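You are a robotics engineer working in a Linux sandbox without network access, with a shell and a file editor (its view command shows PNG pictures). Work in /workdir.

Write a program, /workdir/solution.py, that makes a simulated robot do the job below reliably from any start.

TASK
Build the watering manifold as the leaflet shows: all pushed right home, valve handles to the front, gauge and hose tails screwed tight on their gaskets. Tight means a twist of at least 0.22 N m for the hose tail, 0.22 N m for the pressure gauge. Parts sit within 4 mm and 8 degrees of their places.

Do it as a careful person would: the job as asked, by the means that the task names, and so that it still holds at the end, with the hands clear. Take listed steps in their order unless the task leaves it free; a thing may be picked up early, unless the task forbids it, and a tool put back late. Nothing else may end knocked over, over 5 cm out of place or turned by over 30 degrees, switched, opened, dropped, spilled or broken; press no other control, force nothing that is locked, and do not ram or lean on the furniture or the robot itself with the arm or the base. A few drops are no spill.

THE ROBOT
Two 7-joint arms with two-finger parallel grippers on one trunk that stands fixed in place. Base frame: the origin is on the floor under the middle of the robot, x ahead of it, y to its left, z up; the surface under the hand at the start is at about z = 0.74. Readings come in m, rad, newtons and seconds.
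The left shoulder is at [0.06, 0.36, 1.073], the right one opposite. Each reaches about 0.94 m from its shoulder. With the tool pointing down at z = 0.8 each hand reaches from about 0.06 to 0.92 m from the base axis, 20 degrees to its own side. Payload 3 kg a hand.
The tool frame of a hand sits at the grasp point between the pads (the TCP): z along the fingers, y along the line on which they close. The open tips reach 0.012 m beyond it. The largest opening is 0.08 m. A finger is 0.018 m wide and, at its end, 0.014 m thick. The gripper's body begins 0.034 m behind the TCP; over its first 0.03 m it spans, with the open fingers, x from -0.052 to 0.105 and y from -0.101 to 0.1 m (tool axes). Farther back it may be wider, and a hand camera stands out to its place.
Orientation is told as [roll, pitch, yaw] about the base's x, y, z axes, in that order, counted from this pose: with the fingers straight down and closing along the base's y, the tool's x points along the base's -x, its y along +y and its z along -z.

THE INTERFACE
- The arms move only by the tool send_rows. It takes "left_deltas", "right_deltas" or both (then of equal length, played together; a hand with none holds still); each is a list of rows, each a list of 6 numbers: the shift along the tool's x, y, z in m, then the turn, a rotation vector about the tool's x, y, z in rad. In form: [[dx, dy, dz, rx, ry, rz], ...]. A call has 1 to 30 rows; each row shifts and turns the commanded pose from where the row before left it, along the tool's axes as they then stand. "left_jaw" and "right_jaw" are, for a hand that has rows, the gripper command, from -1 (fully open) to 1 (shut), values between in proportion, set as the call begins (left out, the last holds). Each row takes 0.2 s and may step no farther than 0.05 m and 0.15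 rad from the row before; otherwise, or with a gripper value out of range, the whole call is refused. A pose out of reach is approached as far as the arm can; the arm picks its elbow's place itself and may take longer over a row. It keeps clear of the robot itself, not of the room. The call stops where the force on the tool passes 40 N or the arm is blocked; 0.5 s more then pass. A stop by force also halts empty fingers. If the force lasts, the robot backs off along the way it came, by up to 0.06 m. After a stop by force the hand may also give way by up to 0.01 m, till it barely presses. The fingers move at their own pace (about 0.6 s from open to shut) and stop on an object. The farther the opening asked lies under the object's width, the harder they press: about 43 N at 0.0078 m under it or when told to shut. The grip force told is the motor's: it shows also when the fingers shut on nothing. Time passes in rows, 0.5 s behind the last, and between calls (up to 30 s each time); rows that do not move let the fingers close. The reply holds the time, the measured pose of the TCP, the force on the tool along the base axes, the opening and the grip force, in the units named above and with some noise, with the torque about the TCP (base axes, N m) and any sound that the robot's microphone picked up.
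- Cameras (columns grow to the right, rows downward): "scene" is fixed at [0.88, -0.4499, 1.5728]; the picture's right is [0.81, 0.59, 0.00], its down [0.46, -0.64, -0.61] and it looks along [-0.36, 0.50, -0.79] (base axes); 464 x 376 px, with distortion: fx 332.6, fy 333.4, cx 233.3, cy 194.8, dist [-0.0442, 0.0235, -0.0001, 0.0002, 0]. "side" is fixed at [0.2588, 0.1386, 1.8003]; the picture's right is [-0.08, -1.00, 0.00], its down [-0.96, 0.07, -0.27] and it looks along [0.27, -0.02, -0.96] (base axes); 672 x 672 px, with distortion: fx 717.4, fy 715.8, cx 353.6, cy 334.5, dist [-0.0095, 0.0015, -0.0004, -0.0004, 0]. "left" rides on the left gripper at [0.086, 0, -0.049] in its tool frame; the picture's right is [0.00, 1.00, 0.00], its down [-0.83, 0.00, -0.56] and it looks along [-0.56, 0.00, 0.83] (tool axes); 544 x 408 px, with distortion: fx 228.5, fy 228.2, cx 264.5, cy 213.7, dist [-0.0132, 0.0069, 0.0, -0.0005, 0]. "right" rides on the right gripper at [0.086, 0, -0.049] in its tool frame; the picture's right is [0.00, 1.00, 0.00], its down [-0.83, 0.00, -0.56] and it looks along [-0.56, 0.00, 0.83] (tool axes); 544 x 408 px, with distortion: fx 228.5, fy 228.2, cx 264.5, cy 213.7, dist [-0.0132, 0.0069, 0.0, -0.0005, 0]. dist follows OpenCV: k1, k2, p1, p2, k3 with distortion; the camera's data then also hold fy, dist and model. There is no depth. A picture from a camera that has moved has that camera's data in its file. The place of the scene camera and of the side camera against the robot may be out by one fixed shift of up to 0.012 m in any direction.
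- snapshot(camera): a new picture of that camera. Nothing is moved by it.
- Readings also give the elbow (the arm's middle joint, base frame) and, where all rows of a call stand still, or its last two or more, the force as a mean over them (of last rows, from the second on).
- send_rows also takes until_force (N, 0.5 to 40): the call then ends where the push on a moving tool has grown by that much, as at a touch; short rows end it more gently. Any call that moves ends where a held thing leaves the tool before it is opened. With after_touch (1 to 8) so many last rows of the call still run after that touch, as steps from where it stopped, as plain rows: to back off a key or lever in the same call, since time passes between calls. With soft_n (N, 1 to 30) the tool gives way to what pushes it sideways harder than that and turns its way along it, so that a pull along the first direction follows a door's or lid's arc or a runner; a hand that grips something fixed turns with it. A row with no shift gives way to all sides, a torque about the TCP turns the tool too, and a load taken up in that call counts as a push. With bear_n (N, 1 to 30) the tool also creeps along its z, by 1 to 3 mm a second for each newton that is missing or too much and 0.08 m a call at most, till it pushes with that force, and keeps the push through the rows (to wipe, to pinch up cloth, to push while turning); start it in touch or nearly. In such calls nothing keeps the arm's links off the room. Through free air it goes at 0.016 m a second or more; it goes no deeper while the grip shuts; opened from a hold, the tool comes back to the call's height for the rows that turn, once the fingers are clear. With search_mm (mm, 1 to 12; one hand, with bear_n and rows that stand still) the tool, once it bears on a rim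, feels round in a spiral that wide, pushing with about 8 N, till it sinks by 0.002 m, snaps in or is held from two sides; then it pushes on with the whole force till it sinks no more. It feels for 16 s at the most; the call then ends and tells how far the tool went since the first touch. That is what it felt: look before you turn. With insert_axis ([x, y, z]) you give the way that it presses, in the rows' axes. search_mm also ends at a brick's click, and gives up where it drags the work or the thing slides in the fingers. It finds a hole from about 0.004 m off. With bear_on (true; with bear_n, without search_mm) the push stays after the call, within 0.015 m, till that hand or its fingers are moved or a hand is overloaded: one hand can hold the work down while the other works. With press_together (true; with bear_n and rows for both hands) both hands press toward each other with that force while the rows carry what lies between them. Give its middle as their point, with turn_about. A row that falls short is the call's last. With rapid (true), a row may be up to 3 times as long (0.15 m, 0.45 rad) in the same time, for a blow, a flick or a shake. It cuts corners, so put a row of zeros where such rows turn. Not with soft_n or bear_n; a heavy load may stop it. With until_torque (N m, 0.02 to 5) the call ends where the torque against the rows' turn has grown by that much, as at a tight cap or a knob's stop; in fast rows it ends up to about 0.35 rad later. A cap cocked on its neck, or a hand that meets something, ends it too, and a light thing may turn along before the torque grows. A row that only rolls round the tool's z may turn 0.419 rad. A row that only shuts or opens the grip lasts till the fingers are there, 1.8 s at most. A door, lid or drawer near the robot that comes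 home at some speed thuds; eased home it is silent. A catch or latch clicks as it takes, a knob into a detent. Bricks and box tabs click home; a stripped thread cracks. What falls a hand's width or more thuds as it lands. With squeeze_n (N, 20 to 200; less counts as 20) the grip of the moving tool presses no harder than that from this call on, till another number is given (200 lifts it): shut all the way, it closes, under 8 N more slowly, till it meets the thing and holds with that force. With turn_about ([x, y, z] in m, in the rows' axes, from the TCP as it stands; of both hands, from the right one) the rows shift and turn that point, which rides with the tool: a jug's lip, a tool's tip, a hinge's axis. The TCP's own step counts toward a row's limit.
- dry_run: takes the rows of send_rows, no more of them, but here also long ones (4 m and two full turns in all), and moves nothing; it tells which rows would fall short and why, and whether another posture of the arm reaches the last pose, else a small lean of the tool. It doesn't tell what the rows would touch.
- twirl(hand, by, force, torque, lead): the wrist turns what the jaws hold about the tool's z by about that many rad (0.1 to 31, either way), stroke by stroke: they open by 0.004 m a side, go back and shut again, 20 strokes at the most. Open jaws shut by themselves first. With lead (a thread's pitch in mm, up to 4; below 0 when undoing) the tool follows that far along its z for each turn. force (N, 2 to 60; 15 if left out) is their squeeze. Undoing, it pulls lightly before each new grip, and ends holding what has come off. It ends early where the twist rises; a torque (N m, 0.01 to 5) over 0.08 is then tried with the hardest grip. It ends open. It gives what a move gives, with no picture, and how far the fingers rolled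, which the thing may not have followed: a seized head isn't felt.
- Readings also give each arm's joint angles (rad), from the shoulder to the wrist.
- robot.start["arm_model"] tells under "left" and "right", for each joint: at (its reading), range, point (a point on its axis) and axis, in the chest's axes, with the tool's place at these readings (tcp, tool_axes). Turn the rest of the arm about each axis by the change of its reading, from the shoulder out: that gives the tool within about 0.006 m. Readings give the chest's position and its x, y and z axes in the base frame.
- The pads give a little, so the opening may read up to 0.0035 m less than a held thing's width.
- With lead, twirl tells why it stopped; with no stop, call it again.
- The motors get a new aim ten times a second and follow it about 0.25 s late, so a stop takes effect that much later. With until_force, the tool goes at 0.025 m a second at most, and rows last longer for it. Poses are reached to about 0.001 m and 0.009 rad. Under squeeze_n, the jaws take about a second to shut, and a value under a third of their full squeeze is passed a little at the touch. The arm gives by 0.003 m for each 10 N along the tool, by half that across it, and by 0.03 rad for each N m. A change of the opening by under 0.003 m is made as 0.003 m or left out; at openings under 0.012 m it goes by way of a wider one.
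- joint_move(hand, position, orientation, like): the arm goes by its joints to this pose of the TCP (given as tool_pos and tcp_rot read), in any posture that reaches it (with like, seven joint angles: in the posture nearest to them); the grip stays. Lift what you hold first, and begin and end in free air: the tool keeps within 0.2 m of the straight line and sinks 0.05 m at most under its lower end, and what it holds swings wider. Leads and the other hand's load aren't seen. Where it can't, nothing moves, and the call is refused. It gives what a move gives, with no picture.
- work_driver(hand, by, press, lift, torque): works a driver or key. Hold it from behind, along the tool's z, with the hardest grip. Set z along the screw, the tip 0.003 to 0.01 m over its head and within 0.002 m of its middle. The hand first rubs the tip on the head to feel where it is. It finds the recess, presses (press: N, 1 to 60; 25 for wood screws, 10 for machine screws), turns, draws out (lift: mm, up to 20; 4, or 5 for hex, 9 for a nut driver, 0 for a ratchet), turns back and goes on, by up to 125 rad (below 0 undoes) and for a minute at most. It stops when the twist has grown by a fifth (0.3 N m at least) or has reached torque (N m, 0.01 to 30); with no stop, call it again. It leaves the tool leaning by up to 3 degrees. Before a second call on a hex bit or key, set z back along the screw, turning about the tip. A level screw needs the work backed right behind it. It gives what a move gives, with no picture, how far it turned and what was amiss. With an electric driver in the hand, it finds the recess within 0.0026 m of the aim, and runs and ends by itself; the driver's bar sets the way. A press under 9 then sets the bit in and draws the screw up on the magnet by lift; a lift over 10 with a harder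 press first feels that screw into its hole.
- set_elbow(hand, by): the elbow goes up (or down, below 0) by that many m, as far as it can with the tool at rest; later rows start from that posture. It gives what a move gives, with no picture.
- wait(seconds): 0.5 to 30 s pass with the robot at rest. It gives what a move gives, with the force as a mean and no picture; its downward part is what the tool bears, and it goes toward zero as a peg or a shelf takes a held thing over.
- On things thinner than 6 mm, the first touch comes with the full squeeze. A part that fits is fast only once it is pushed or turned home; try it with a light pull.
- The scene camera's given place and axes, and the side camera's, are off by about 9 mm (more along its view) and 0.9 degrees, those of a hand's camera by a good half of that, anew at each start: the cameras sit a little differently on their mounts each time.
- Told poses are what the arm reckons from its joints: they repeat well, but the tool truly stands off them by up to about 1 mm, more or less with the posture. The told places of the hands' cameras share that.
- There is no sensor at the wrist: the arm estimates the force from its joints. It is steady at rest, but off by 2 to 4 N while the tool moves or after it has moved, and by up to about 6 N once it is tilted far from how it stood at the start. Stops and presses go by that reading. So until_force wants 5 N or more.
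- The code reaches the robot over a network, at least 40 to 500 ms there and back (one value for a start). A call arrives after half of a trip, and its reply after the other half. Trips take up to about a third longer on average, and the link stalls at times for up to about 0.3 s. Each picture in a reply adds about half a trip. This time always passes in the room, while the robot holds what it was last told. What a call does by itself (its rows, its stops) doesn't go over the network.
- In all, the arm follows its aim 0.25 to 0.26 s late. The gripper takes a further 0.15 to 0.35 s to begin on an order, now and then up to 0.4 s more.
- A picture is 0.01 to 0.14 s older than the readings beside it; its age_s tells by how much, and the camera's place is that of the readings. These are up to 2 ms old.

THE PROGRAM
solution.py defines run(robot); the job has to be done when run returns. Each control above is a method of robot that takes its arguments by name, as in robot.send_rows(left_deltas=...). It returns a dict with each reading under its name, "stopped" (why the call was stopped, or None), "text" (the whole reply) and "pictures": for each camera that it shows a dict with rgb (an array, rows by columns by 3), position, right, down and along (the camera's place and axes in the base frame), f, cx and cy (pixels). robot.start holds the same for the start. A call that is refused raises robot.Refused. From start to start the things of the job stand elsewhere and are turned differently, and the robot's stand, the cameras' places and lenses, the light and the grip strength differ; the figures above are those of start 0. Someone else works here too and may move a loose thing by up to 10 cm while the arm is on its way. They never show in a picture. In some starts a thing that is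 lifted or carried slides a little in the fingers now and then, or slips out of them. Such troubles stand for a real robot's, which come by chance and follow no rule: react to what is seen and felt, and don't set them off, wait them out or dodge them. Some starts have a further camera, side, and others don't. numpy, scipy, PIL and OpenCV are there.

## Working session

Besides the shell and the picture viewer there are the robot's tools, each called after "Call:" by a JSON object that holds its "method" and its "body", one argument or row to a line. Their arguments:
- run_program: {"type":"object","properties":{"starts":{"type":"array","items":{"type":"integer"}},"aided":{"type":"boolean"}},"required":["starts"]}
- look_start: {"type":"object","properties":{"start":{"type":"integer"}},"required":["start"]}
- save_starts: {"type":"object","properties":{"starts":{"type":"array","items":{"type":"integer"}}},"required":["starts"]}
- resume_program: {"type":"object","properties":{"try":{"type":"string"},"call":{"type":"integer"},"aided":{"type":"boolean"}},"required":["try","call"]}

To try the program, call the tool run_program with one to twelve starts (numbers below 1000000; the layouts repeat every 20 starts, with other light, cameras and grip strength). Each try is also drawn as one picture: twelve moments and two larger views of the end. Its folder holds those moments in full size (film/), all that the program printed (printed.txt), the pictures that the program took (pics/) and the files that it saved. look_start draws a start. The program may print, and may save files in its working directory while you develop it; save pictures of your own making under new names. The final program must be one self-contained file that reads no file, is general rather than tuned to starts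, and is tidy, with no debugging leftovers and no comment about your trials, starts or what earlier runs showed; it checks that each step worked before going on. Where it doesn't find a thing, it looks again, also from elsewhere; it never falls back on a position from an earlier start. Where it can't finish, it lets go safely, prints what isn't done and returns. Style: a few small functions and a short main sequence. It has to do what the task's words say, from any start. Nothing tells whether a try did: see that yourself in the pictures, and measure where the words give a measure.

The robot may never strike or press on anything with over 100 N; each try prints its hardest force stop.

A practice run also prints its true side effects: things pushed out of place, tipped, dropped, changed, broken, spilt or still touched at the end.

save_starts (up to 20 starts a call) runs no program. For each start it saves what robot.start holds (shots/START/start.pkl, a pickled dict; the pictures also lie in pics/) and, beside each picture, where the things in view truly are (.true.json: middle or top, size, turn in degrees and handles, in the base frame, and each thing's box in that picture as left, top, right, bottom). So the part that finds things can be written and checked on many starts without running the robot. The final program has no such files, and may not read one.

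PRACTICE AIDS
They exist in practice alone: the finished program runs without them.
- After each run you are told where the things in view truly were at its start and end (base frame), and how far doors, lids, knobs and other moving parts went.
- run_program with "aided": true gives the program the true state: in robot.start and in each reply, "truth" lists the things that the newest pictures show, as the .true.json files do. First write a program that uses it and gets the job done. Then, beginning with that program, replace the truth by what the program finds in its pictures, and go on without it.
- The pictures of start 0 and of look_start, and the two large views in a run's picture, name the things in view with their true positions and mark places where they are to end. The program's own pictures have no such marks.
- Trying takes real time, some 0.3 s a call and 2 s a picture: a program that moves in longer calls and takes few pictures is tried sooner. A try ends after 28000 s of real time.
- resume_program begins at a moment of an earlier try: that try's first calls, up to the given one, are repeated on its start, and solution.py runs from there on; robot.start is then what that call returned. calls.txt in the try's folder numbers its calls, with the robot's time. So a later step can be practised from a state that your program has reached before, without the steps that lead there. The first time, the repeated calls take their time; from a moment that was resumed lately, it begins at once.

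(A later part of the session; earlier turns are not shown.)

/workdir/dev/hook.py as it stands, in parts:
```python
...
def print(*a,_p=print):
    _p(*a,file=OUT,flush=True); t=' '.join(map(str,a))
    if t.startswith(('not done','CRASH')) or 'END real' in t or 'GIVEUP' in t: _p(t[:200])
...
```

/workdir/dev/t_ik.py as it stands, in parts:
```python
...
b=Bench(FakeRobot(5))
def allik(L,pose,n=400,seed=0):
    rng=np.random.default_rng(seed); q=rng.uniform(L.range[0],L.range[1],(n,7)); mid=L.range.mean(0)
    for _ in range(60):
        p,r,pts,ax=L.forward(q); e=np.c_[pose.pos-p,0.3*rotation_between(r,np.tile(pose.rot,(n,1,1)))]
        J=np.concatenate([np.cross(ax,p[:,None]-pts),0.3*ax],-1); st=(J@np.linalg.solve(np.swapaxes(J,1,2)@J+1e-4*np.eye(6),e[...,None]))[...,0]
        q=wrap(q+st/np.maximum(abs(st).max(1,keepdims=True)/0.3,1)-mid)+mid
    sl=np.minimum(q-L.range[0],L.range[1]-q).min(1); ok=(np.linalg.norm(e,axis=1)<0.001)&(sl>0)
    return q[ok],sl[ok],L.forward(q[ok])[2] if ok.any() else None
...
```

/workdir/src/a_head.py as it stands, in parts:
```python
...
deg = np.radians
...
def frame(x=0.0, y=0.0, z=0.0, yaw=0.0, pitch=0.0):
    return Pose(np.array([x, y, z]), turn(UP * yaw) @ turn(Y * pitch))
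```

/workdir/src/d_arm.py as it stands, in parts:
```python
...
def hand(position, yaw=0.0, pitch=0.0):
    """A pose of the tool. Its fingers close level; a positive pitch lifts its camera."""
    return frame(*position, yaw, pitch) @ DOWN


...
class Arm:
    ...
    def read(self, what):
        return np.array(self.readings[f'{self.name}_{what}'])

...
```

```bash
cd /workdir; cat > dev/t_ik2.py <<'P'
__name__='x'; exec(open('/workdir/dev/t_ik.py').read()); arm=b.arms[1]
for x,y in ((0.518,0.29),(0.618,0.29),(0.618,0.243),(0.668,0.195)):
  for pitch in (-62,-70,-77):
        h=hand([x-0.0355,y,0.8585],0,deg(pitch))@frame(z=-0.008); q,sl,pts=allik(arm.linkage,h,1200); print(x,y,pitch,len(q))
        seen=[]
        for k in np.argsort(-sl):
            if q[k,1]>0 and all(np.linalg.norm(pts[k,3]-s)>0.08 for s in seen) and len(seen)<4 and pts[k,3,2]>0.85: seen.append(pts[k,3]); print('    ',q[k],'slack %.2f'%sl[k],'elbow',pts[k,3],'wrist',pts[k,5])
P
python dev/t_ik2.py
```

```text
0.518 0.29 -62 252
     [ 1.9   1.29 -1.06  1.54 -0.2   0.45  1.68] slack 0.40 elbow [ 0.03 -0.04  1.12] wrist [0.3  0.2  0.97]
     [ 0.35  1.54  1.35  1.51 -2.55  1.71  1.9 ] slack 0.18 elbow [ 0.33 -0.18  1.06] wrist [0.31 0.21 0.98]
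     [ 2.02  1.58 -1.28  1.52  0.5   0.5   1.26] slack 0.14 elbow [-0.   -0.04  1.05] wrist [0.28 0.21 0.94]
     [ 1.66  1.04 -0.72  1.49 -0.84  0.6   2.02] slack 0.06 elbow [ 0.09 -0.05  1.18] wrist [0.31 0.21 0.99]
0.518 0.29 -70 151
     [ 1.96  1.42 -1.15  1.53 -0.21  0.46  1.79] slack 0.29 elbow [ 0.01 -0.04  1.09] wrist [0.29 0.2  0.95]
     [ 0.37  1.56  1.31  1.52 -2.69  1.76  1.93] slack 0.15 elbow [ 0.33 -0.17  1.06] wrist [0.29 0.21 0.96]
     [ 2.05  1.71 -1.36  1.52  0.47  0.5   1.38] slack 0.01 elbow [-0.01 -0.05  1.01] wrist [0.27 0.2  0.92]
0.518 0.29 -77 90
     [ 2.    1.54 -1.23  1.52 -0.19  0.49  1.86] slack 0.18 elbow [-0.   -0.04  1.05] wrist [0.28 0.21 0.93]
     [ 0.4   1.53  1.24  1.51 -2.75  1.8   1.97] slack 0.11 elbow [ 0.32 -0.16  1.06] wrist [0.28 0.21 0.94]
0.618 0.29 -62 428
     [ 1.59  1.31 -0.95  1.26 -0.32  0.47  1.66] slack 0.41 elbow [ 0.12 -0.04  1.11] wrist [0.4  0.2  0.97]
     [ 0.39  1.47  1.21  1.23 -2.45  1.43  1.84] slack 0.24 elbow [ 0.32 -0.17  1.08] wrist [0.4  0.21 0.98]
     [ 1.28  1.09 -0.43  1.2  -1.07  0.67  1.97] slack 0.11 elbow [ 0.18 -0.07  1.15] wrist [0.41 0.21 0.99]
     [ 1.73  1.63 -1.31  1.25  0.52  0.5   1.21] slack 0.09 elbow [ 0.09 -0.04  1.03] wrist [0.38 0.21 0.93]
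0.618 0.29 -70 256
     [ 1.66  1.43 -1.09  1.26 -0.33  0.46  1.79] slack 0.29 elbow [ 0.1  -0.04  1.08] wrist [0.39 0.2  0.95]
     [ 0.39  1.53  1.23  1.25 -2.64  1.5   1.87] slack 0.20 elbow [ 0.32 -0.17  1.06] wrist [0.39 0.21 0.96]
     [ 0.61  1.22  0.74  1.21 -2.17  1.28  2.07] slack 0.01 elbow [ 0.29 -0.13  1.13] wrist [0.39 0.21 0.97]
0.618 0.29 -77 138
     [ 1.71  1.54 -1.2   1.25 -0.32  0.48  1.88] slack 0.18 elbow [ 0.09 -0.04  1.05] wrist [0.38 0.21 0.93]
     [ 0.42  1.52  1.17  1.25 -2.72  1.54  1.93] slack 0.14 elbow [ 0.32 -0.16  1.06] wrist [0.38 0.21 0.94]
0.618 0.243 -62 256
     [ 1.7   1.29 -1.04  1.51 -0.26  0.31  1.65] slack 0.43 elbow [ 0.09 -0.04  1.12] wrist [0.4  0.16 0.97]
     [ 0.2   1.5   1.3   1.49 -2.56  1.53  1.84] slack 0.22 elbow [ 0.36 -0.22  1.07] wrist [0.4  0.16 0.98]
     [ 1.82  1.59 -1.26  1.49  0.57  0.35  1.12] slack 0.14 elbow [ 0.06 -0.03  1.04] wrist [0.37 0.16 0.93]
     [ 0.36  1.19  0.95  1.45 -2.19  1.31  2.02] slack 0.05 elbow [ 0.33 -0.19  1.15] wrist [0.41 0.16 0.99]
0.618 0.243 -70 145
     [ 1.77  1.44 -1.17  1.51 -0.25  0.3   1.77] slack 0.29 elbow [ 0.07 -0.03  1.08] wrist [0.39 0.16 0.95]
     [ 0.21  1.51  1.26  1.5  -2.69  1.58  1.9 ] slack 0.18 elbow [ 0.35 -0.22  1.07] wrist [0.39 0.16 0.96]
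0.618 0.243 -77 70
     [ 1.82  1.58 -1.26  1.51 -0.23  0.32  1.87] slack 0.15 elbow [ 0.06 -0.03  1.05] wrist [0.38 0.16 0.93]
     [ 0.25  1.48  1.19  1.5  -2.76  1.61  1.97] slack 0.11 elbow [ 0.35 -0.21  1.07] wrist [0.38 0.16 0.94]
0.668 0.195 -62 248
     [ 1.62  1.29 -1.06  1.56 -0.28  0.18  1.62] slack 0.44 elbow [ 0.12 -0.04  1.12] wrist [0.44 0.11 0.96]
     [ 0.06  1.48  1.28  1.54 -2.56  1.44  1.82] slack 0.25 elbow [ 0.37 -0.26  1.08] wrist [0.45 0.11 0.98]
     [ 1.74  1.57 -1.22  1.53  0.66  0.24  0.98] slack 0.16 elbow [ 0.08 -0.04  1.05] wrist [0.42 0.12 0.92]
     [ 0.22  1.18  0.96  1.5  -2.25  1.24  2.  ] slack 0.07 elbow [ 0.35 -0.23  1.15] wrist [0.46 0.12 0.99]
0.668 0.195 -70 120
     [ 1.7   1.45 -1.19  1.57 -0.26  0.17  1.77] slack 0.27 elbow [ 0.1  -0.04  1.08] wrist [0.44 0.11 0.95]
     [ 0.08  1.48  1.24  1.56 -2.7   1.49  1.89] slack 0.16 elbow [ 0.37 -0.26  1.07] wrist [0.44 0.11 0.96]
0.668 0.195 -77 58
     [ 1.75  1.6  -1.29  1.56 -0.23  0.18  1.88] slack 0.13 elbow [ 0.08 -0.04  1.04] wrist [0.43 0.11 0.93]
     [ 0.13  1.42  1.14  1.55 -2.74  1.52  1.99] slack 0.08 elbow [ 0.37 -0.24  1.09] wrist [0.43 0.11 0.94]
```

```bash
cd /workdir; wc -l src/*.py; cat src/a_head.py src/b_shapes.py
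```

```text
   70 src/a_head.py
  151 src/b_shapes.py
  150 src/c_view.py
  162 src/d_arm.py
  154 src/e_find.py
   87 src/f_bench.py
  215 src/g_plan.py
  174 src/h_look.py
  292 src/i_work.py
   56 src/j_main.py
 1511 total
"""Builds the watering manifold with two arms, guided by the two hand cameras."""
import itertools
from collections import Counter
from contextlib import contextmanager, suppress
from dataclasses import dataclass, replace

import cv2
import numpy as np
from scipy.ndimage import distance_transform_edt, map_coordinates
from scipy.optimize import least_squares
from scipy.spatial import cKDTree
from scipy.spatial.transform import Rotation

TABLE = 0.74
X, Y, UP = np.eye(3)
deg = np.radians


class Trouble(Exception):
    """A step did not work."""


def turn(vector):
    return Rotation.from_rotvec(vector).as_matrix()


def unit(vectors):
    return vectors / (np.linalg.norm(vectors, axis=-1, keepdims=True) + 1e-12)


def wrap(angle):
    return (angle + np.pi) % (2 * np.pi) - np.pi


@dataclass(eq=False)
class Pose:
    pos: np.ndarray
    rot: np.ndarray

    def __matmul__(self, other):
        """Chains two poses, or carries points from this frame into its parent."""
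        if isinstance(other, Pose):
            return Pose(self @ other.pos, self.rot @ other.rot)
        return np.asarray(other) @ self.rot.T + self.pos

    def inverse(self):
        return Pose(-self.pos @ self.rot, self.rot.T)

    def moved(self, shift):
        return Pose(self.pos + shift, self.rot)

    def raised(self, level):
        """The pose, lifted to that height if it is lower."""
        return self.moved(UP * max(level - self.pos[2], 0))

    @property
    def axis(self):
        return self.rot[:, 2]

    @property
    def tilt(self):
        return np.arccos(np.clip(self.rot[2, 2], -1, 1))

    @property
    def yaw(self):
        return np.arctan2(self.rot[1, 0], self.rot[0, 0])


def frame(x=0.0, y=0.0, z=0.0, yaw=0.0, pitch=0.0):
    return Pose(np.array([x, y, z]), turn(UP * yaw) @ turn(Y * pitch))
# ---------------------------------------------------------------- shapes of the parts

class Turned:
    """A turned solid, given by its section: (radius, height) corners in mm, anticlockwise."""
    CELL, MARGIN, SIDES = 0.00025, 0.02, 32

    def __init__(self, colour, section, place=frame()):
        self.colour, self.place = colour, place
        self.section = np.array(section) / 1000
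        self.low = self.section[:, 1].min() - self.MARGIN
        cells = (self.section - [0, self.low]) / self.CELL
        solid = np.zeros((cells.max(0) + self.MARGIN / self.CELL).astype(int)[::-1], np.uint8)
        cv2.fillPoly(solid, [np.round(cells).astype(np.int32)], 1)
        outside, inside = distance_transform_edt(1 - solid), distance_transform_edt(solid)
        self.depth = (outside - np.maximum(inside - 1, 0)) * self.CELL
        reach, top = self.section.max(0)
        self.corners = place @ list(itertools.product((-reach, reach), (-reach, reach), (self.low + self.MARGIN, top)))

    def distance(self, points):
        p = self.place.inverse() @ points
        cells = np.stack([p[..., 2] - self.low, np.hypot(p[..., 0], p[..., 1])]) / self.CELL
        return map_coordinates(self.depth, cells, order=0, mode='nearest')

    def edges(self):
        """Rows of point, direction, the normals of the two faces that meet there, and sharpness."""
        def spun(vector, shift=0.0):
            angle = (np.arange(self.SIDES) + shift) * 2 * np.pi / self.SIDES
            return np.c_[vector[0] * np.cos(angle), vector[0] * np.sin(angle), np.full(self.SIDES, vector[1])]

        steps = np.roll(self.section, -1, 0) - self.section
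        normals = unit(steps[:, ::-1] * [1, -1])
        rows = []
        for corner, step, normal, before in zip(self.section, steps, normals, np.roll(normals, 1, 0)):
            if corner[0] > 0 and before[0] * normal[1] > before[1] * normal[0]:
                rows.append((spun(corner), spun([1, 0], self.SIDES / 4), spun(before), spun(normal),
                             before @ normal < 0.6))
            count = int(abs(step[1]) / 0.003) if corner[0] > 0 else 0
            for part in (np.arange(count) + 0.5) / max(count, 1):
                rows.append((spun(corner + part * step), spun(unit(step)), spun(normal, -0.5), spun(normal, 0.5), False))
        rot = self.place.rot.T
        return np.vstack([np.c_[self.place @ p, t @ rot, a @ rot, b @ rot, np.full(self.SIDES, sharp)]
                          for p, t, a, b, sharp in rows])


class Slab:
    """A box between two corners in mm."""

    def __init__(self, colour, low, high):
        self.colour, self.corners = colour, np.array([low, high]) / 1000

    def distance(self, points):
        beyond = np.maximum(self.corners[0] - points, points - self.corners[1])
        return np.linalg.norm(np.maximum(beyond, 0), axis=-1) + np.minimum(beyond.max(-1), 0)

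    def edges(self):
        rows, middle, half = [], self.corners.mean(0), np.ptp(self.corners, axis=0) / 2
        for along, first, second in ((X, Y, UP), (X, -Y, UP), (Y, X, UP), (Y, -X, UP)):
            for step in np.arange(0.003 - half @ along, half @ along, 0.005):
                rows.append(np.r_[middle + half * (first + second) + step * along, along, first, second, 1])
        return np.array(rows)


class Shape:
    """Coloured pieces, with their edges and with sample points inside, on and around them."""

    def __init__(self, *pieces):
        self.pieces = pieces
        self.edges = np.vstack([piece.edges() for piece in pieces])
        corners = np.vstack([piece.corners for piece in pieces])
        spans = zip(corners.min(0) - 0.012, corners.max(0) + 0.012)
        grid = np.stack(np.meshgrid(*[np.arange(a, b, 0.003) for a, b in spans]), -1)
        grid += np.random.default_rng(0).uniform(-0.0015, 0.0015, grid.shape)
        depth = self.distance(grid)
        beside = np.minimum.accumulate(depth, axis=2) > 0.005

        def some(chosen, count):
            return np.random.default_rng(0).permutation(grid[chosen])[:count]

        inner, hues = (depth < -0.0005) & (depth > -0.008), self.colours(grid)
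        self.inside = np.vstack([some(inner & (hues == hue), 90) for hue in np.unique(hues[inner])])
        self.around, self.skin = some(beside & (depth < 0.01), 150), some((depth < 0.0002) & (depth > -0.002), 1500)

    def colours(self, points):
        """The paint of the piece that is nearest to each point."""
        nearest = np.argmin([piece.distance(points) for piece in self.pieces], axis=0)
        return np.array([HUES[piece.colour] for piece in self.pieces])[nearest]

    def distance(self, points):
        return np.min([piece.distance(points) for piece in self.pieces], axis=0)

    def contour(self, eye):
        """Points and directions of the outline and the creases that are seen from eye."""
        sight = unit(eye - self.edges[:, :3])
        first, second = [(self.edges[:, k:k + 3] * sight).sum(1) > 0 for k in (6, 9)]
        shown = (first != second) | (first & (self.edges[:, 12] > 0))
        edges, sight = self.edges[shown], sight[shown]
        rays = edges[:, None, :3] + sight[:, None] * np.geomspace(0.0005, 0.08, 24)[:, None]
        edges = edges[self.distance(rays).min(1) > -0.0005]
        return edges[:, :3], edges[:, 3:6]


def tube(colour, radius, low, high, bore=0.0, place=frame()):
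    mouth = [(bore, high), (bore, high - 2), (0, high - 2)] if bore else [(0, high)]
    return Turned(colour, [(0, low), (radius, low), (radius, high), *mouth], place)


def valve(colour):
    body = [(0, 0), (15.7, 0), (15.7, 15), (19.2, 24), (20.5, 31), (20.7, 44), (19.5, 52), (17.8, 62), (13, 62),
            (13, 76), (8.8, 76), (8.8, 74), (0, 74)]
    return Shape(Turned('grey', body), tube(colour, 11.3, 18, 30.5, place=frame(z=0.0375, pitch=deg(90))),
                 tube(colour, 5.8, 13.5, 65, place=frame(x=0.0355)))


# Log colour of each paint against the table's: the two ends of its run of (red/green, blue/green),
# the spread beside that run, and the range of its lightness.
PAINTS = {
    'table': ((-0.12, -0.09), (0.07, 0.045), 0.035, (-1.5, 0.8)),
    'white': ((0.19, 0.1), (0.29, 0.24), 0.035, (-0.7, 1.5)),
    'grey': ((0.08, 0.17), (0.24, 0.33), 0.04, (-1.1, 0.3)),
    'black': ((0.15, 0.15), (0.4, 0.05), 0.12, (-3.0, -1.4)),
    'wood': ((0.44, 0.0), (0.52, -0.19), 0.045, (-0.8, 0.8)),
    'orange': ((0.95, -0.2), (1.2, -1.0), 0.11, (-1.4, 0.6)),
    'red': ((1.1, 0.12), (1.8, 0.05), 0.11, (-1.4, 0.6)),
    'yellow': ((0.46, -0.38), (0.45, -2.4), 0.08, (-1.4, 0.6)),
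    'blue': ((-0.05, 0.6), (-0.33, 0.95), 0.11, (-1.4, 0.6)),
}
HUES = {name: k for k, name in enumerate(PAINTS)}
SOCKETS = (0.1425, 0.0475, -0.0475, -0.1425)  # along the manifold, from the brass end
PEGS = [frame(y=y, z=0.0207) for y in (0.0975, 0.0325, -0.0325, -0.0975)]
PIPE = frame(z=0.036, yaw=deg(90), pitch=deg(90))
SHAPES = {
    'manifold': Shape(tube('grey', 15.7, -189, 190, place=PIPE), tube('white', 13, -216, -189, place=PIPE),
                      tube('yellow', 17.6, 190, 210.5, place=PIPE), Slab('wood', (-40, -199.5, 0), (40, 199.5, 11.7)),
                      *[tube('grey', 15.7, 36, 82.5, 13.1, frame(y=y)) for y in SOCKETS]),
    'peg strip': Shape(Slab('wood', (-30, -130, 0), (30, 130, 8)),
                       *[tube('wood', r, -12.7, top, place=peg) for peg in PEGS for r, top in ((12.3, 1), (16.3, -1.8))]),
    'stop end': Shape(Turned('grey', [(13.2, 0), (15.8, 0), (15.8, 24.5), (14, 27.5), (0, 27.5), (0, 24), (13.2, 24)])),
    'riser': Shape(tube('white', 13, 0, 70, 10.4)),
    'red valve': valve('red'),
    'blue valve': valve('blue'),
    'yellow valve': valve('yellow'),
    'adaptor': Shape(tube('grey', 15.7, 0, 22), tube('grey', 17.8, 22, 36), tube('grey', 13, 36, 50, 8.8)),
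    'gasket': Shape(Turned('black', [(15 + 2.4 * np.cos(a), 2 * np.sin(a)) for a in np.arange(8) * np.pi / 4])),
    'hose tail': Shape(Turned('orange', [(13.7, 0), (16.8, 0), (16.8, 15), (7.8, 15), (7.9, 36), (7.1, 42.6),
                                         (4.6, 42.6), (4.6, 12), (13.7, 12)])),
    'gauge': Shape(tube('yellow', 16.8, 0, 16), tube('black', 24.9, 23.5, 43.7), tube('white', 22.7, 40, 44)),
}
# Tilt and roll, in degrees, of the parts that have fallen over.
LYING = {'end': [(90, 0), (180, 0)], 'riser': [(90, 0)], 'valve': [(90, 70), (90, 0), (90, -70)],
         'adaptor': [(90, 0), (180, 0)], 'gasket': [(18, 0), (35, 0), (60, 0), (90, 0)], 'tail': [(112, 0)],
         'gauge': [(70, 0), (180, 0)]}
```

```bash
cd /workdir; cat src/c_view.py src/d_arm.py
```

```text
# ---------------------------------------------------------------- pictures

def hand_boxes(opening):
    """The hand as boxes in the tool frame, the fingers first."""
    boxes = []
    for side in (-1, 1):
        for thick, back, front in ((0.015, -0.009, 0.012), (0.026, -0.034, -0.009)):
            near, far = sorted(side * (opening / 2 + np.array([0, thick])))
            boxes.append([(-0.0095, near, back), (0.0095, far, front)])
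    return np.array(boxes + [[(-0.022, -0.101, -0.1), (0.022, 0.101, -0.034)],
                             [(-0.034, -0.101, -0.15), (0.034, 0.101, -0.06)],
                             [(-0.052, -0.017, -0.08), (-0.02, 0.017, -0.044)],
                             [(0.02, -0.016, -0.1), (0.11, 0.016, -0.047)],
                             [(-0.046, -0.046, -0.26), (0.046, 0.046, -0.1)]])


def corners(boxes):
    return np.array([corner for box in boxes for corner in itertools.product(*box.T)])


def log_colour(rgb):
    r, g, b = np.moveaxis(np.log(rgb + 4), -1, 0)
    return np.stack([(r + g + b) / 3, r - g, b - g], -1)


class Camera:
    """What is learnt about a hand camera: how it sits on its mount and how it shows the table's green."""

    def __init__(self):
        self.mount, self.green = np.zeros(6), None

    def learn_green(self, views):
        spots = np.array(list(itertools.product(np.arange(0.32, 0.75, 0.01), np.arange(-0.4, 0.5, 0.01), [TABLE])))
        seen = np.vstack([log_colour(v.sample(v.rgb, v.project(spots[v.shows(spots)]))) for v in views])
        tint = seen[:, 1] + seen[:, 2]
        self.green = np.median(seen[tint < np.percentile(tint, 85)], axis=0)


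class View:
    """A picture from a hand camera."""

    def __init__(self, picture, camera, tool, opening):
        self.picture, self.camera = picture, camera
        u, _, vt = np.linalg.svd(np.stack([picture['right'], picture['down'], picture['along']], 1))
        self.told = Pose(np.array(picture['position']), u @ vt)
        self.rgb = cv2.GaussianBlur(picture['rgb'].astype(np.float32), (0, 0), 0.8)
        self.tones = self.rgb @ np.float32([[0.33, -1.2, 0.8], [0.34, 2.4, 0.0], [0.33, -1.2, -0.8]])
        self.tool, self.opening, self.cached = tool, opening, {}

    @property
    def pose(self):
        return self.told @ Pose(self.camera.mount[3:], turn(self.camera.mount[:3]))

    def project(self, points):
        p, lens = self.pose.inverse() @ points, self.picture
        x, y = [np.clip(p[..., k] / np.maximum(p[..., 2], 1e-3), -3, 3) for k in (0, 1)]
        k1, k2, p1, p2, k3 = lens['dist']
        r = x * x + y * y
        gain = 1 + np.minimum(r, 3) * (k1 + np.minimum(r, 3) * k2)
        return np.stack([lens['f'] * (x * gain + 2 * p1 * x * y + p2 * (r + 2 * x * x)) + lens['cx'],
                         lens['fy'] * (y * gain + p1 * (r + 2 * y * y) + 2 * p2 * x * y) + lens['cy']], -1)

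    @staticmethod
    def sample(image, pixels):
        if pixels.size == 0:
            return np.zeros(pixels.shape[:-1] + image.shape[2:], np.float32)
        grid = pixels.astype(np.float32).reshape(len(pixels), -1, 2)
        return cv2.remap(image, grid, None, cv2.INTER_LINEAR).reshape(pixels.shape[:-1] + image.shape[2:])

    def open_view(self):
        """1 where the hand itself is not in the way."""
        key = ('open', *self.camera.mount)
        if key not in self.cached:
            mask = np.ones(self.rgb.shape[:2], np.float32)
            for box in hand_boxes(self.opening)[:5]:
                pixels = self.project(self.tool @ corners([box]))
                cv2.fillConvexPoly(mask, cv2.convexHull(np.round(pixels).astype(np.int32)), 0)
            size = 7 if self.camera.mount.any() else 31
            self.cached[key] = cv2.erode(mask, np.ones((size, size)), borderValue=0)
        return self.cached[key]

    def shows(self, points):
        return self.sample(self.open_view(), self.project(points)) > 0.99

    def paints(self):
        """For each pixel, how likely each paint is. A thin dark line counts as black, however blurred."""
        if 'paints' not in self.cached:
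            colour, like = log_colour(self.rgb) - self.camera.green, []
            for first, last, spread, lightness in PAINTS.values():
                run, tint = np.subtract(last, first), colour[..., 1:] - first
                beside = tint - np.clip(tint @ run / (run @ run), 0, 1)[..., None] * run
                beyond = colour[..., 0] - np.clip(colour[..., 0], *lightness)
                like.append((1 + (beside ** 2).sum(-1) / spread ** 2 / 6 + (beyond / 0.35) ** 2) ** -4)
            dip = cv2.morphologyEx(colour[..., 0], cv2.MORPH_BLACKHAT, np.ones((9, 9)))
            line = np.clip(dip / 0.4 - 0.5, 0, 1)
            shares = like / (sum(like) + 0.01) * (1 - line)
            shares[HUES['black']] += line
            self.cached['paints'] = np.moveaxis(shares, 0, -1).astype(np.float32, order='C')
        return self.cached['paints']

    def edges_near(self, points, directions, reach):
        """The picture's edges within reach (pixels) of a contour: pixel, normal and strength of each."""
        pixels = self.project(points)
        along = unit(self.project(points + directions * 0.0005) - pixels)
        normals = along[:, ::-1] * [1, -1]
        offsets = np.arange(-reach - 1.5, reach + 1.6, 0.5)
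        lines = pixels[:, None] + offsets[:, None] * normals[:, None]
        tones = sum(self.sample(self.tones, lines + k * along[:, None]) for k in (-1, 0, 1)) / 3
        slope = np.linalg.norm(tones[:, 4:] - tones[:, :-4], axis=-1) / (tones[..., 0].mean(1, keepdims=True) + 25)
        left, middle, right = slope[:, :-2], slope[:, 1:-1], slope[:, 2:]
        offsets = offsets[3:-3]
        peaks = np.minimum(middle, 0.25) * ((middle >= left) & (middle > right)) * np.exp(-0.5 * (offsets / reach) ** 2)
        best = (np.arange(len(points)), peaks.argmax(1))
        fine = 0.25 * (left - right)[best] / np.minimum((left + right - 2 * middle)[best], -1e-6)
        found = pixels + (offsets[best[1]] + np.clip(fine, -0.25, 0.25))[:, None] * normals
        return found, normals, np.where(peaks[best] > 0, np.clip(middle[best] / 0.12 - 0.25, 0, 1), 0)


def fit_edges(views, shapes, place, values, spread, reaches=(4, 3, 2, 1.5)):
    """Adjusts values till the shapes, at the poses that place(values) gives, lie on the pictures' edges.

    spread tells how far off each value may be. Returns the values and the share of the contours that was met.
    """
    first = np.array(values, float)
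    steps, met = np.zeros(len(first)), 0.0
    for reach in reaches:
        matches = []
        for (k, pose), view in itertools.product(enumerate(place(first + steps * spread)), views):
            points, directions = shapes[k].contour(pose.inverse() @ view.pose.pos)
            shown = view.shows(pose @ points)
            if shown.sum() > 5:
                matches.append((view, k, points[shown],
                                *view.edges_near(pose @ points[shown], directions[shown] @ pose.rot.T, reach)))
        if not matches:
            break
        weights = np.concatenate([match[-1] for match in matches])

        def misses(steps):
            poses = place(first + steps * spread)
            return np.concatenate([((view.project(poses[k] @ points) - found) * normals).sum(1)
                                   for view, k, points, found, normals, _ in matches])

        def residuals(steps):
            miss = misses(steps) / (0.25 * reach)
            return np.r_[np.sign(miss) * np.sqrt(weights * np.log1p(miss ** 2)), steps]

        steps = least_squares(residuals, steps, max_nfev=12).x
        met = np.mean(weights * (np.abs(misses(steps)) < 1))
    place(first + steps * spread)
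    return first + steps * spread, met
# ---------------------------------------------------------------- arms

DOWN = Pose(np.zeros(3), np.diag([-1.0, 1.0, -1.0]))
OPEN = 0.08


def hand(position, yaw=0.0, pitch=0.0):
    """A pose of the tool. Its fingers close level; a positive pitch lifts its camera."""
    return frame(*position, yaw, pitch) @ DOWN


def rotation_between(first, second):
    return Rotation.from_matrix(second @ np.swapaxes(first, -1, -2)).as_rotvec()


def apart(first, second):
    return np.linalg.norm(first.pos - second.pos) + 0.3 * np.linalg.norm(rotation_between(first.rot, second.rot))


class Linkage:
    """The kinematics of one arm, for many postures at once."""

    def __init__(self, model, chest):
        self.at, self.range = np.array(model['at']), np.array(model['range']).T
        self.points, self.axes = chest @ model['point'], unit(np.array(model['axis']) @ chest.rot.T)
        self.tool = chest @ Pose(np.array(model['tcp']), Rotation.from_matrix(np.transpose(model['tool_axes'])).as_matrix())

    def forward(self, angles):
        """The tool's position and rotation, and a point and the direction of each joint's axis."""
        rot, shift, points, axes = np.tile(np.eye(3), (len(angles), 1, 1)), 0, [], []
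        for point, axis, angle in zip(self.points, self.axes, (angles - self.at).T):
            points.append(rot @ point + shift)
            axes.append(rot @ axis)
            rot = rot @ turn(np.outer(angle, axis))
            shift = points[-1] - rot @ point
        return rot @ self.tool.pos + shift, rot @ self.tool.rot, np.stack(points, 1), np.stack(axes, 1)

    def solve(self, poses, swivel=0.0):
        """Joint angles for each pose, elbow up or swivelled, and their slack to the limits (below 0: out of reach)."""
        goal, facing = np.array([p.pos for p in poses]), np.array([p.rot for p in poses])
        wrist, middle = goal - 0.2 * facing[..., 2] - self.points[0], self.range.mean(0)
        angles, freedom = np.tile([0.0, 0.3, swivel, 2.0, 0.0, 0.85, 0.0], (len(poses), 1)), np.arange(7) != 2
        angles[:, 0] = self.axes[0, 2] * np.arctan2(wrist[:, 1], wrist[:, 0])
        _, rot, _, axes = self.forward(angles)
        angles[:, 6] = (rotation_between(rot, facing) * axes[:, 6]).sum(1)
        for _ in range(20):
            position, rot, points, axes = self.forward(angles)
            error = np.c_[goal - position, 0.3 * rotation_between(rot, facing)]
            rates = np.concatenate([np.cross(axes, position[:, None] - points), 0.3 * axes], -1) * freedom[:, None]
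            push = np.linalg.solve(np.swapaxes(rates, 1, 2) @ rates + 1e-4 * np.eye(6), error[..., None])
            step = (rates @ push)[..., 0]
            angles = wrap(angles + step / np.maximum(np.abs(step).max(1, keepdims=True) / 0.3, 1) - middle) + middle
        slack = np.minimum(angles - self.range[0], self.range[1] - angles)
        slack[:, 3] = np.minimum(slack[:, 3], angles[:, 3] - 0.5)
        return angles, np.where(np.linalg.norm(error, axis=1) < 0.001, slack.min(1), -1)


class Arm:
    """One arm with its gripper and camera. The arms share one dict of the newest readings."""

    def __init__(self, robot, name, readings):
        self.robot, self.name, self.readings = robot, name, readings
        self.side, self.camera = (1 if name == 'left' else -1), Camera()
        chest = Pose(np.array(readings['chest position']), np.transpose(readings['chest axes']))
        self.linkage = Linkage(readings['arm_model'][name], chest)
        self.aim, self.load = self.pose, None  # the commanded pose, and the plan for the thing that is carried
        self.busy = False  # it holds a stem for the other arm

    def read(self, what):
        return np.array(self.readings[f'{self.name}_{what}'])

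    @property
    def pose(self):
        return Pose(self.read('tool_pos'), Rotation.from_euler('xyz', self.read('tcp_rot')).as_matrix()) @ DOWN

    def ask(self, control, **arguments):
        try:
            return getattr(self.robot, control)(**arguments)
        except self.robot.Refused as refusal:
            raise Trouble(f'{control} was refused: {refusal}') from refusal

    def call(self, control, **arguments):
        """Uses a control that leaves the tool at a pose of its own; returns why it stopped, if it did."""
        self.readings.update(self.ask(control, **arguments))
        self.aim = self.pose
        return self.readings['stopped'] or ''

    def rows(self, poses):
        steps = [a.inverse() @ b for a, b in zip([self.aim] + poses, poses)]
        return [np.r_[step.pos, Rotation.from_matrix(step.rot).as_rotvec()].tolist() for step in steps]

    def follow(self, poses, opening=None, **options):
        """Plays one row for each pose, and goes on if a held thing has only slid. Tells whether the tool got there."""
        if opening is not None:
            options[f'{self.name}_jaw'] = float(np.clip(1 - 2 * opening / OPEN, -1, 1))
        slides = 0
        while poses:
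            part, poses = poses[:30], poses[30:]
            stopped = self.call('send_rows', **{f'{self.name}_deltas': self.rows(part)}, **options)
            if 'left the tool' in stopped and self.read('width') > 0.02 and slides < 5:
                poses, slides = part[np.argmin([apart(self.aim, pose) for pose in part]):] + poses, slides + 1
                continue
            shift, twist = self.aim.pos - part[-1].pos, rotation_between(part[-1].rot, self.aim.rot)
            if stopped or np.linalg.norm(shift) > 0.004 or np.linalg.norm(twist) > 0.04:
                return False
            self.aim = Pose(part[-1].pos + shift / 2, turn(twist / 2) @ part[-1].rot)
        return True

    def try_move(self, goal, pace=0.04, **options):
        """Goes straight to goal, by at most pace a row."""
        shift, twist = goal.pos - self.aim.pos, rotation_between(self.aim.rot, goal.rot)
        count = int(max(np.linalg.norm(shift) / pace, np.linalg.norm(twist) / 0.13)) + 1
        return self.follow([Pose(self.aim.pos + shift * part, turn(twist * part) @ self.aim.rot)
                            for part in np.arange(1, count + 1) / count], **options)

    def move(self, goal, pace=0.04, **options):
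        if not self.try_move(goal, pace, **options):
            raise Trouble(f'the {self.name} hand did not get there: {self.readings["stopped"] or "it fell short"}')

    def settle(self, goal, within=0.0004):
        """Corrects the position till it is as close as asked."""
        self.move(goal, 0.01)
        for _ in range(8):
            if np.linalg.norm(self.pose.pos - goal.pos) > within:
                self.move(goal)

    def jaws(self, opening, **options):
        self.follow([self.aim], opening, **options)
        return float(self.read('width'))

    def route(self, goal):
        """A path to goal that the joints can follow, and the posture, elbow up, in which it ends."""
        (posture,), _ = self.linkage.solve([goal])
        positions, rots, _, _ = self.linkage.forward(np.linspace(self.read('joint angles'), posture, 200))
        positions[:, 2] = np.linspace(self.aim.pos[2], goal.pos[2], 200)
        turns = np.linalg.norm(rotation_between(rots[:-1], rots[1:]), axis=1)
        rows = np.cumsum(np.maximum(np.linalg.norm(np.diff(positions, axis=0), axis=1) / 0.035, turns / 0.11))
        inner = [Pose(positions[k], rots[k]) for k in np.searchsorted(rows, np.arange(1, rows[-1]))]
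        return [self.aim, *inner, goal], posture

    def swing(self, path, posture, opening=None):
        """Follows a route through free air; where the arm gets tangled, it ends the way by its joints."""
        if self.follow(path[1:], opening) and np.abs(self.read('joint angles') - posture).max() < 0.9:
            return
        if self.readings['stopped']:
            raise Trouble(f'the {self.name} hand was stopped on its way: {self.readings["stopped"]}')
        goal = path[-1]
        self.try_move(self.aim.raised(1.08))
        with suppress(Trouble):
            self.call('joint_move', hand=self.name, position=goal.raised(1.08).pos.tolist(), like=posture.tolist(),
                      orientation=Rotation.from_matrix(goal.rot @ DOWN.rot).as_euler('xyz').tolist())
        if self.aim.pos[2] > goal.pos[2] and np.linalg.norm((self.aim.pos - goal.pos)[:2]) > 0.01:
            self.move(goal.raised(self.aim.pos[2]))
        self.move(goal)

    def reaches(self, path):
        """Asks the robot whether the tool can go straight from pose to pose."""
        return 'short' not in self.ask('dry_run', **{f'{self.name}_deltas': self.rows(path)})['text']

    def look(self):
        picture = self.ask('snapshot', camera=self.name)['pictures'][self.name]
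        return View(picture, self.camera, self.pose, float(self.read('width')))
```

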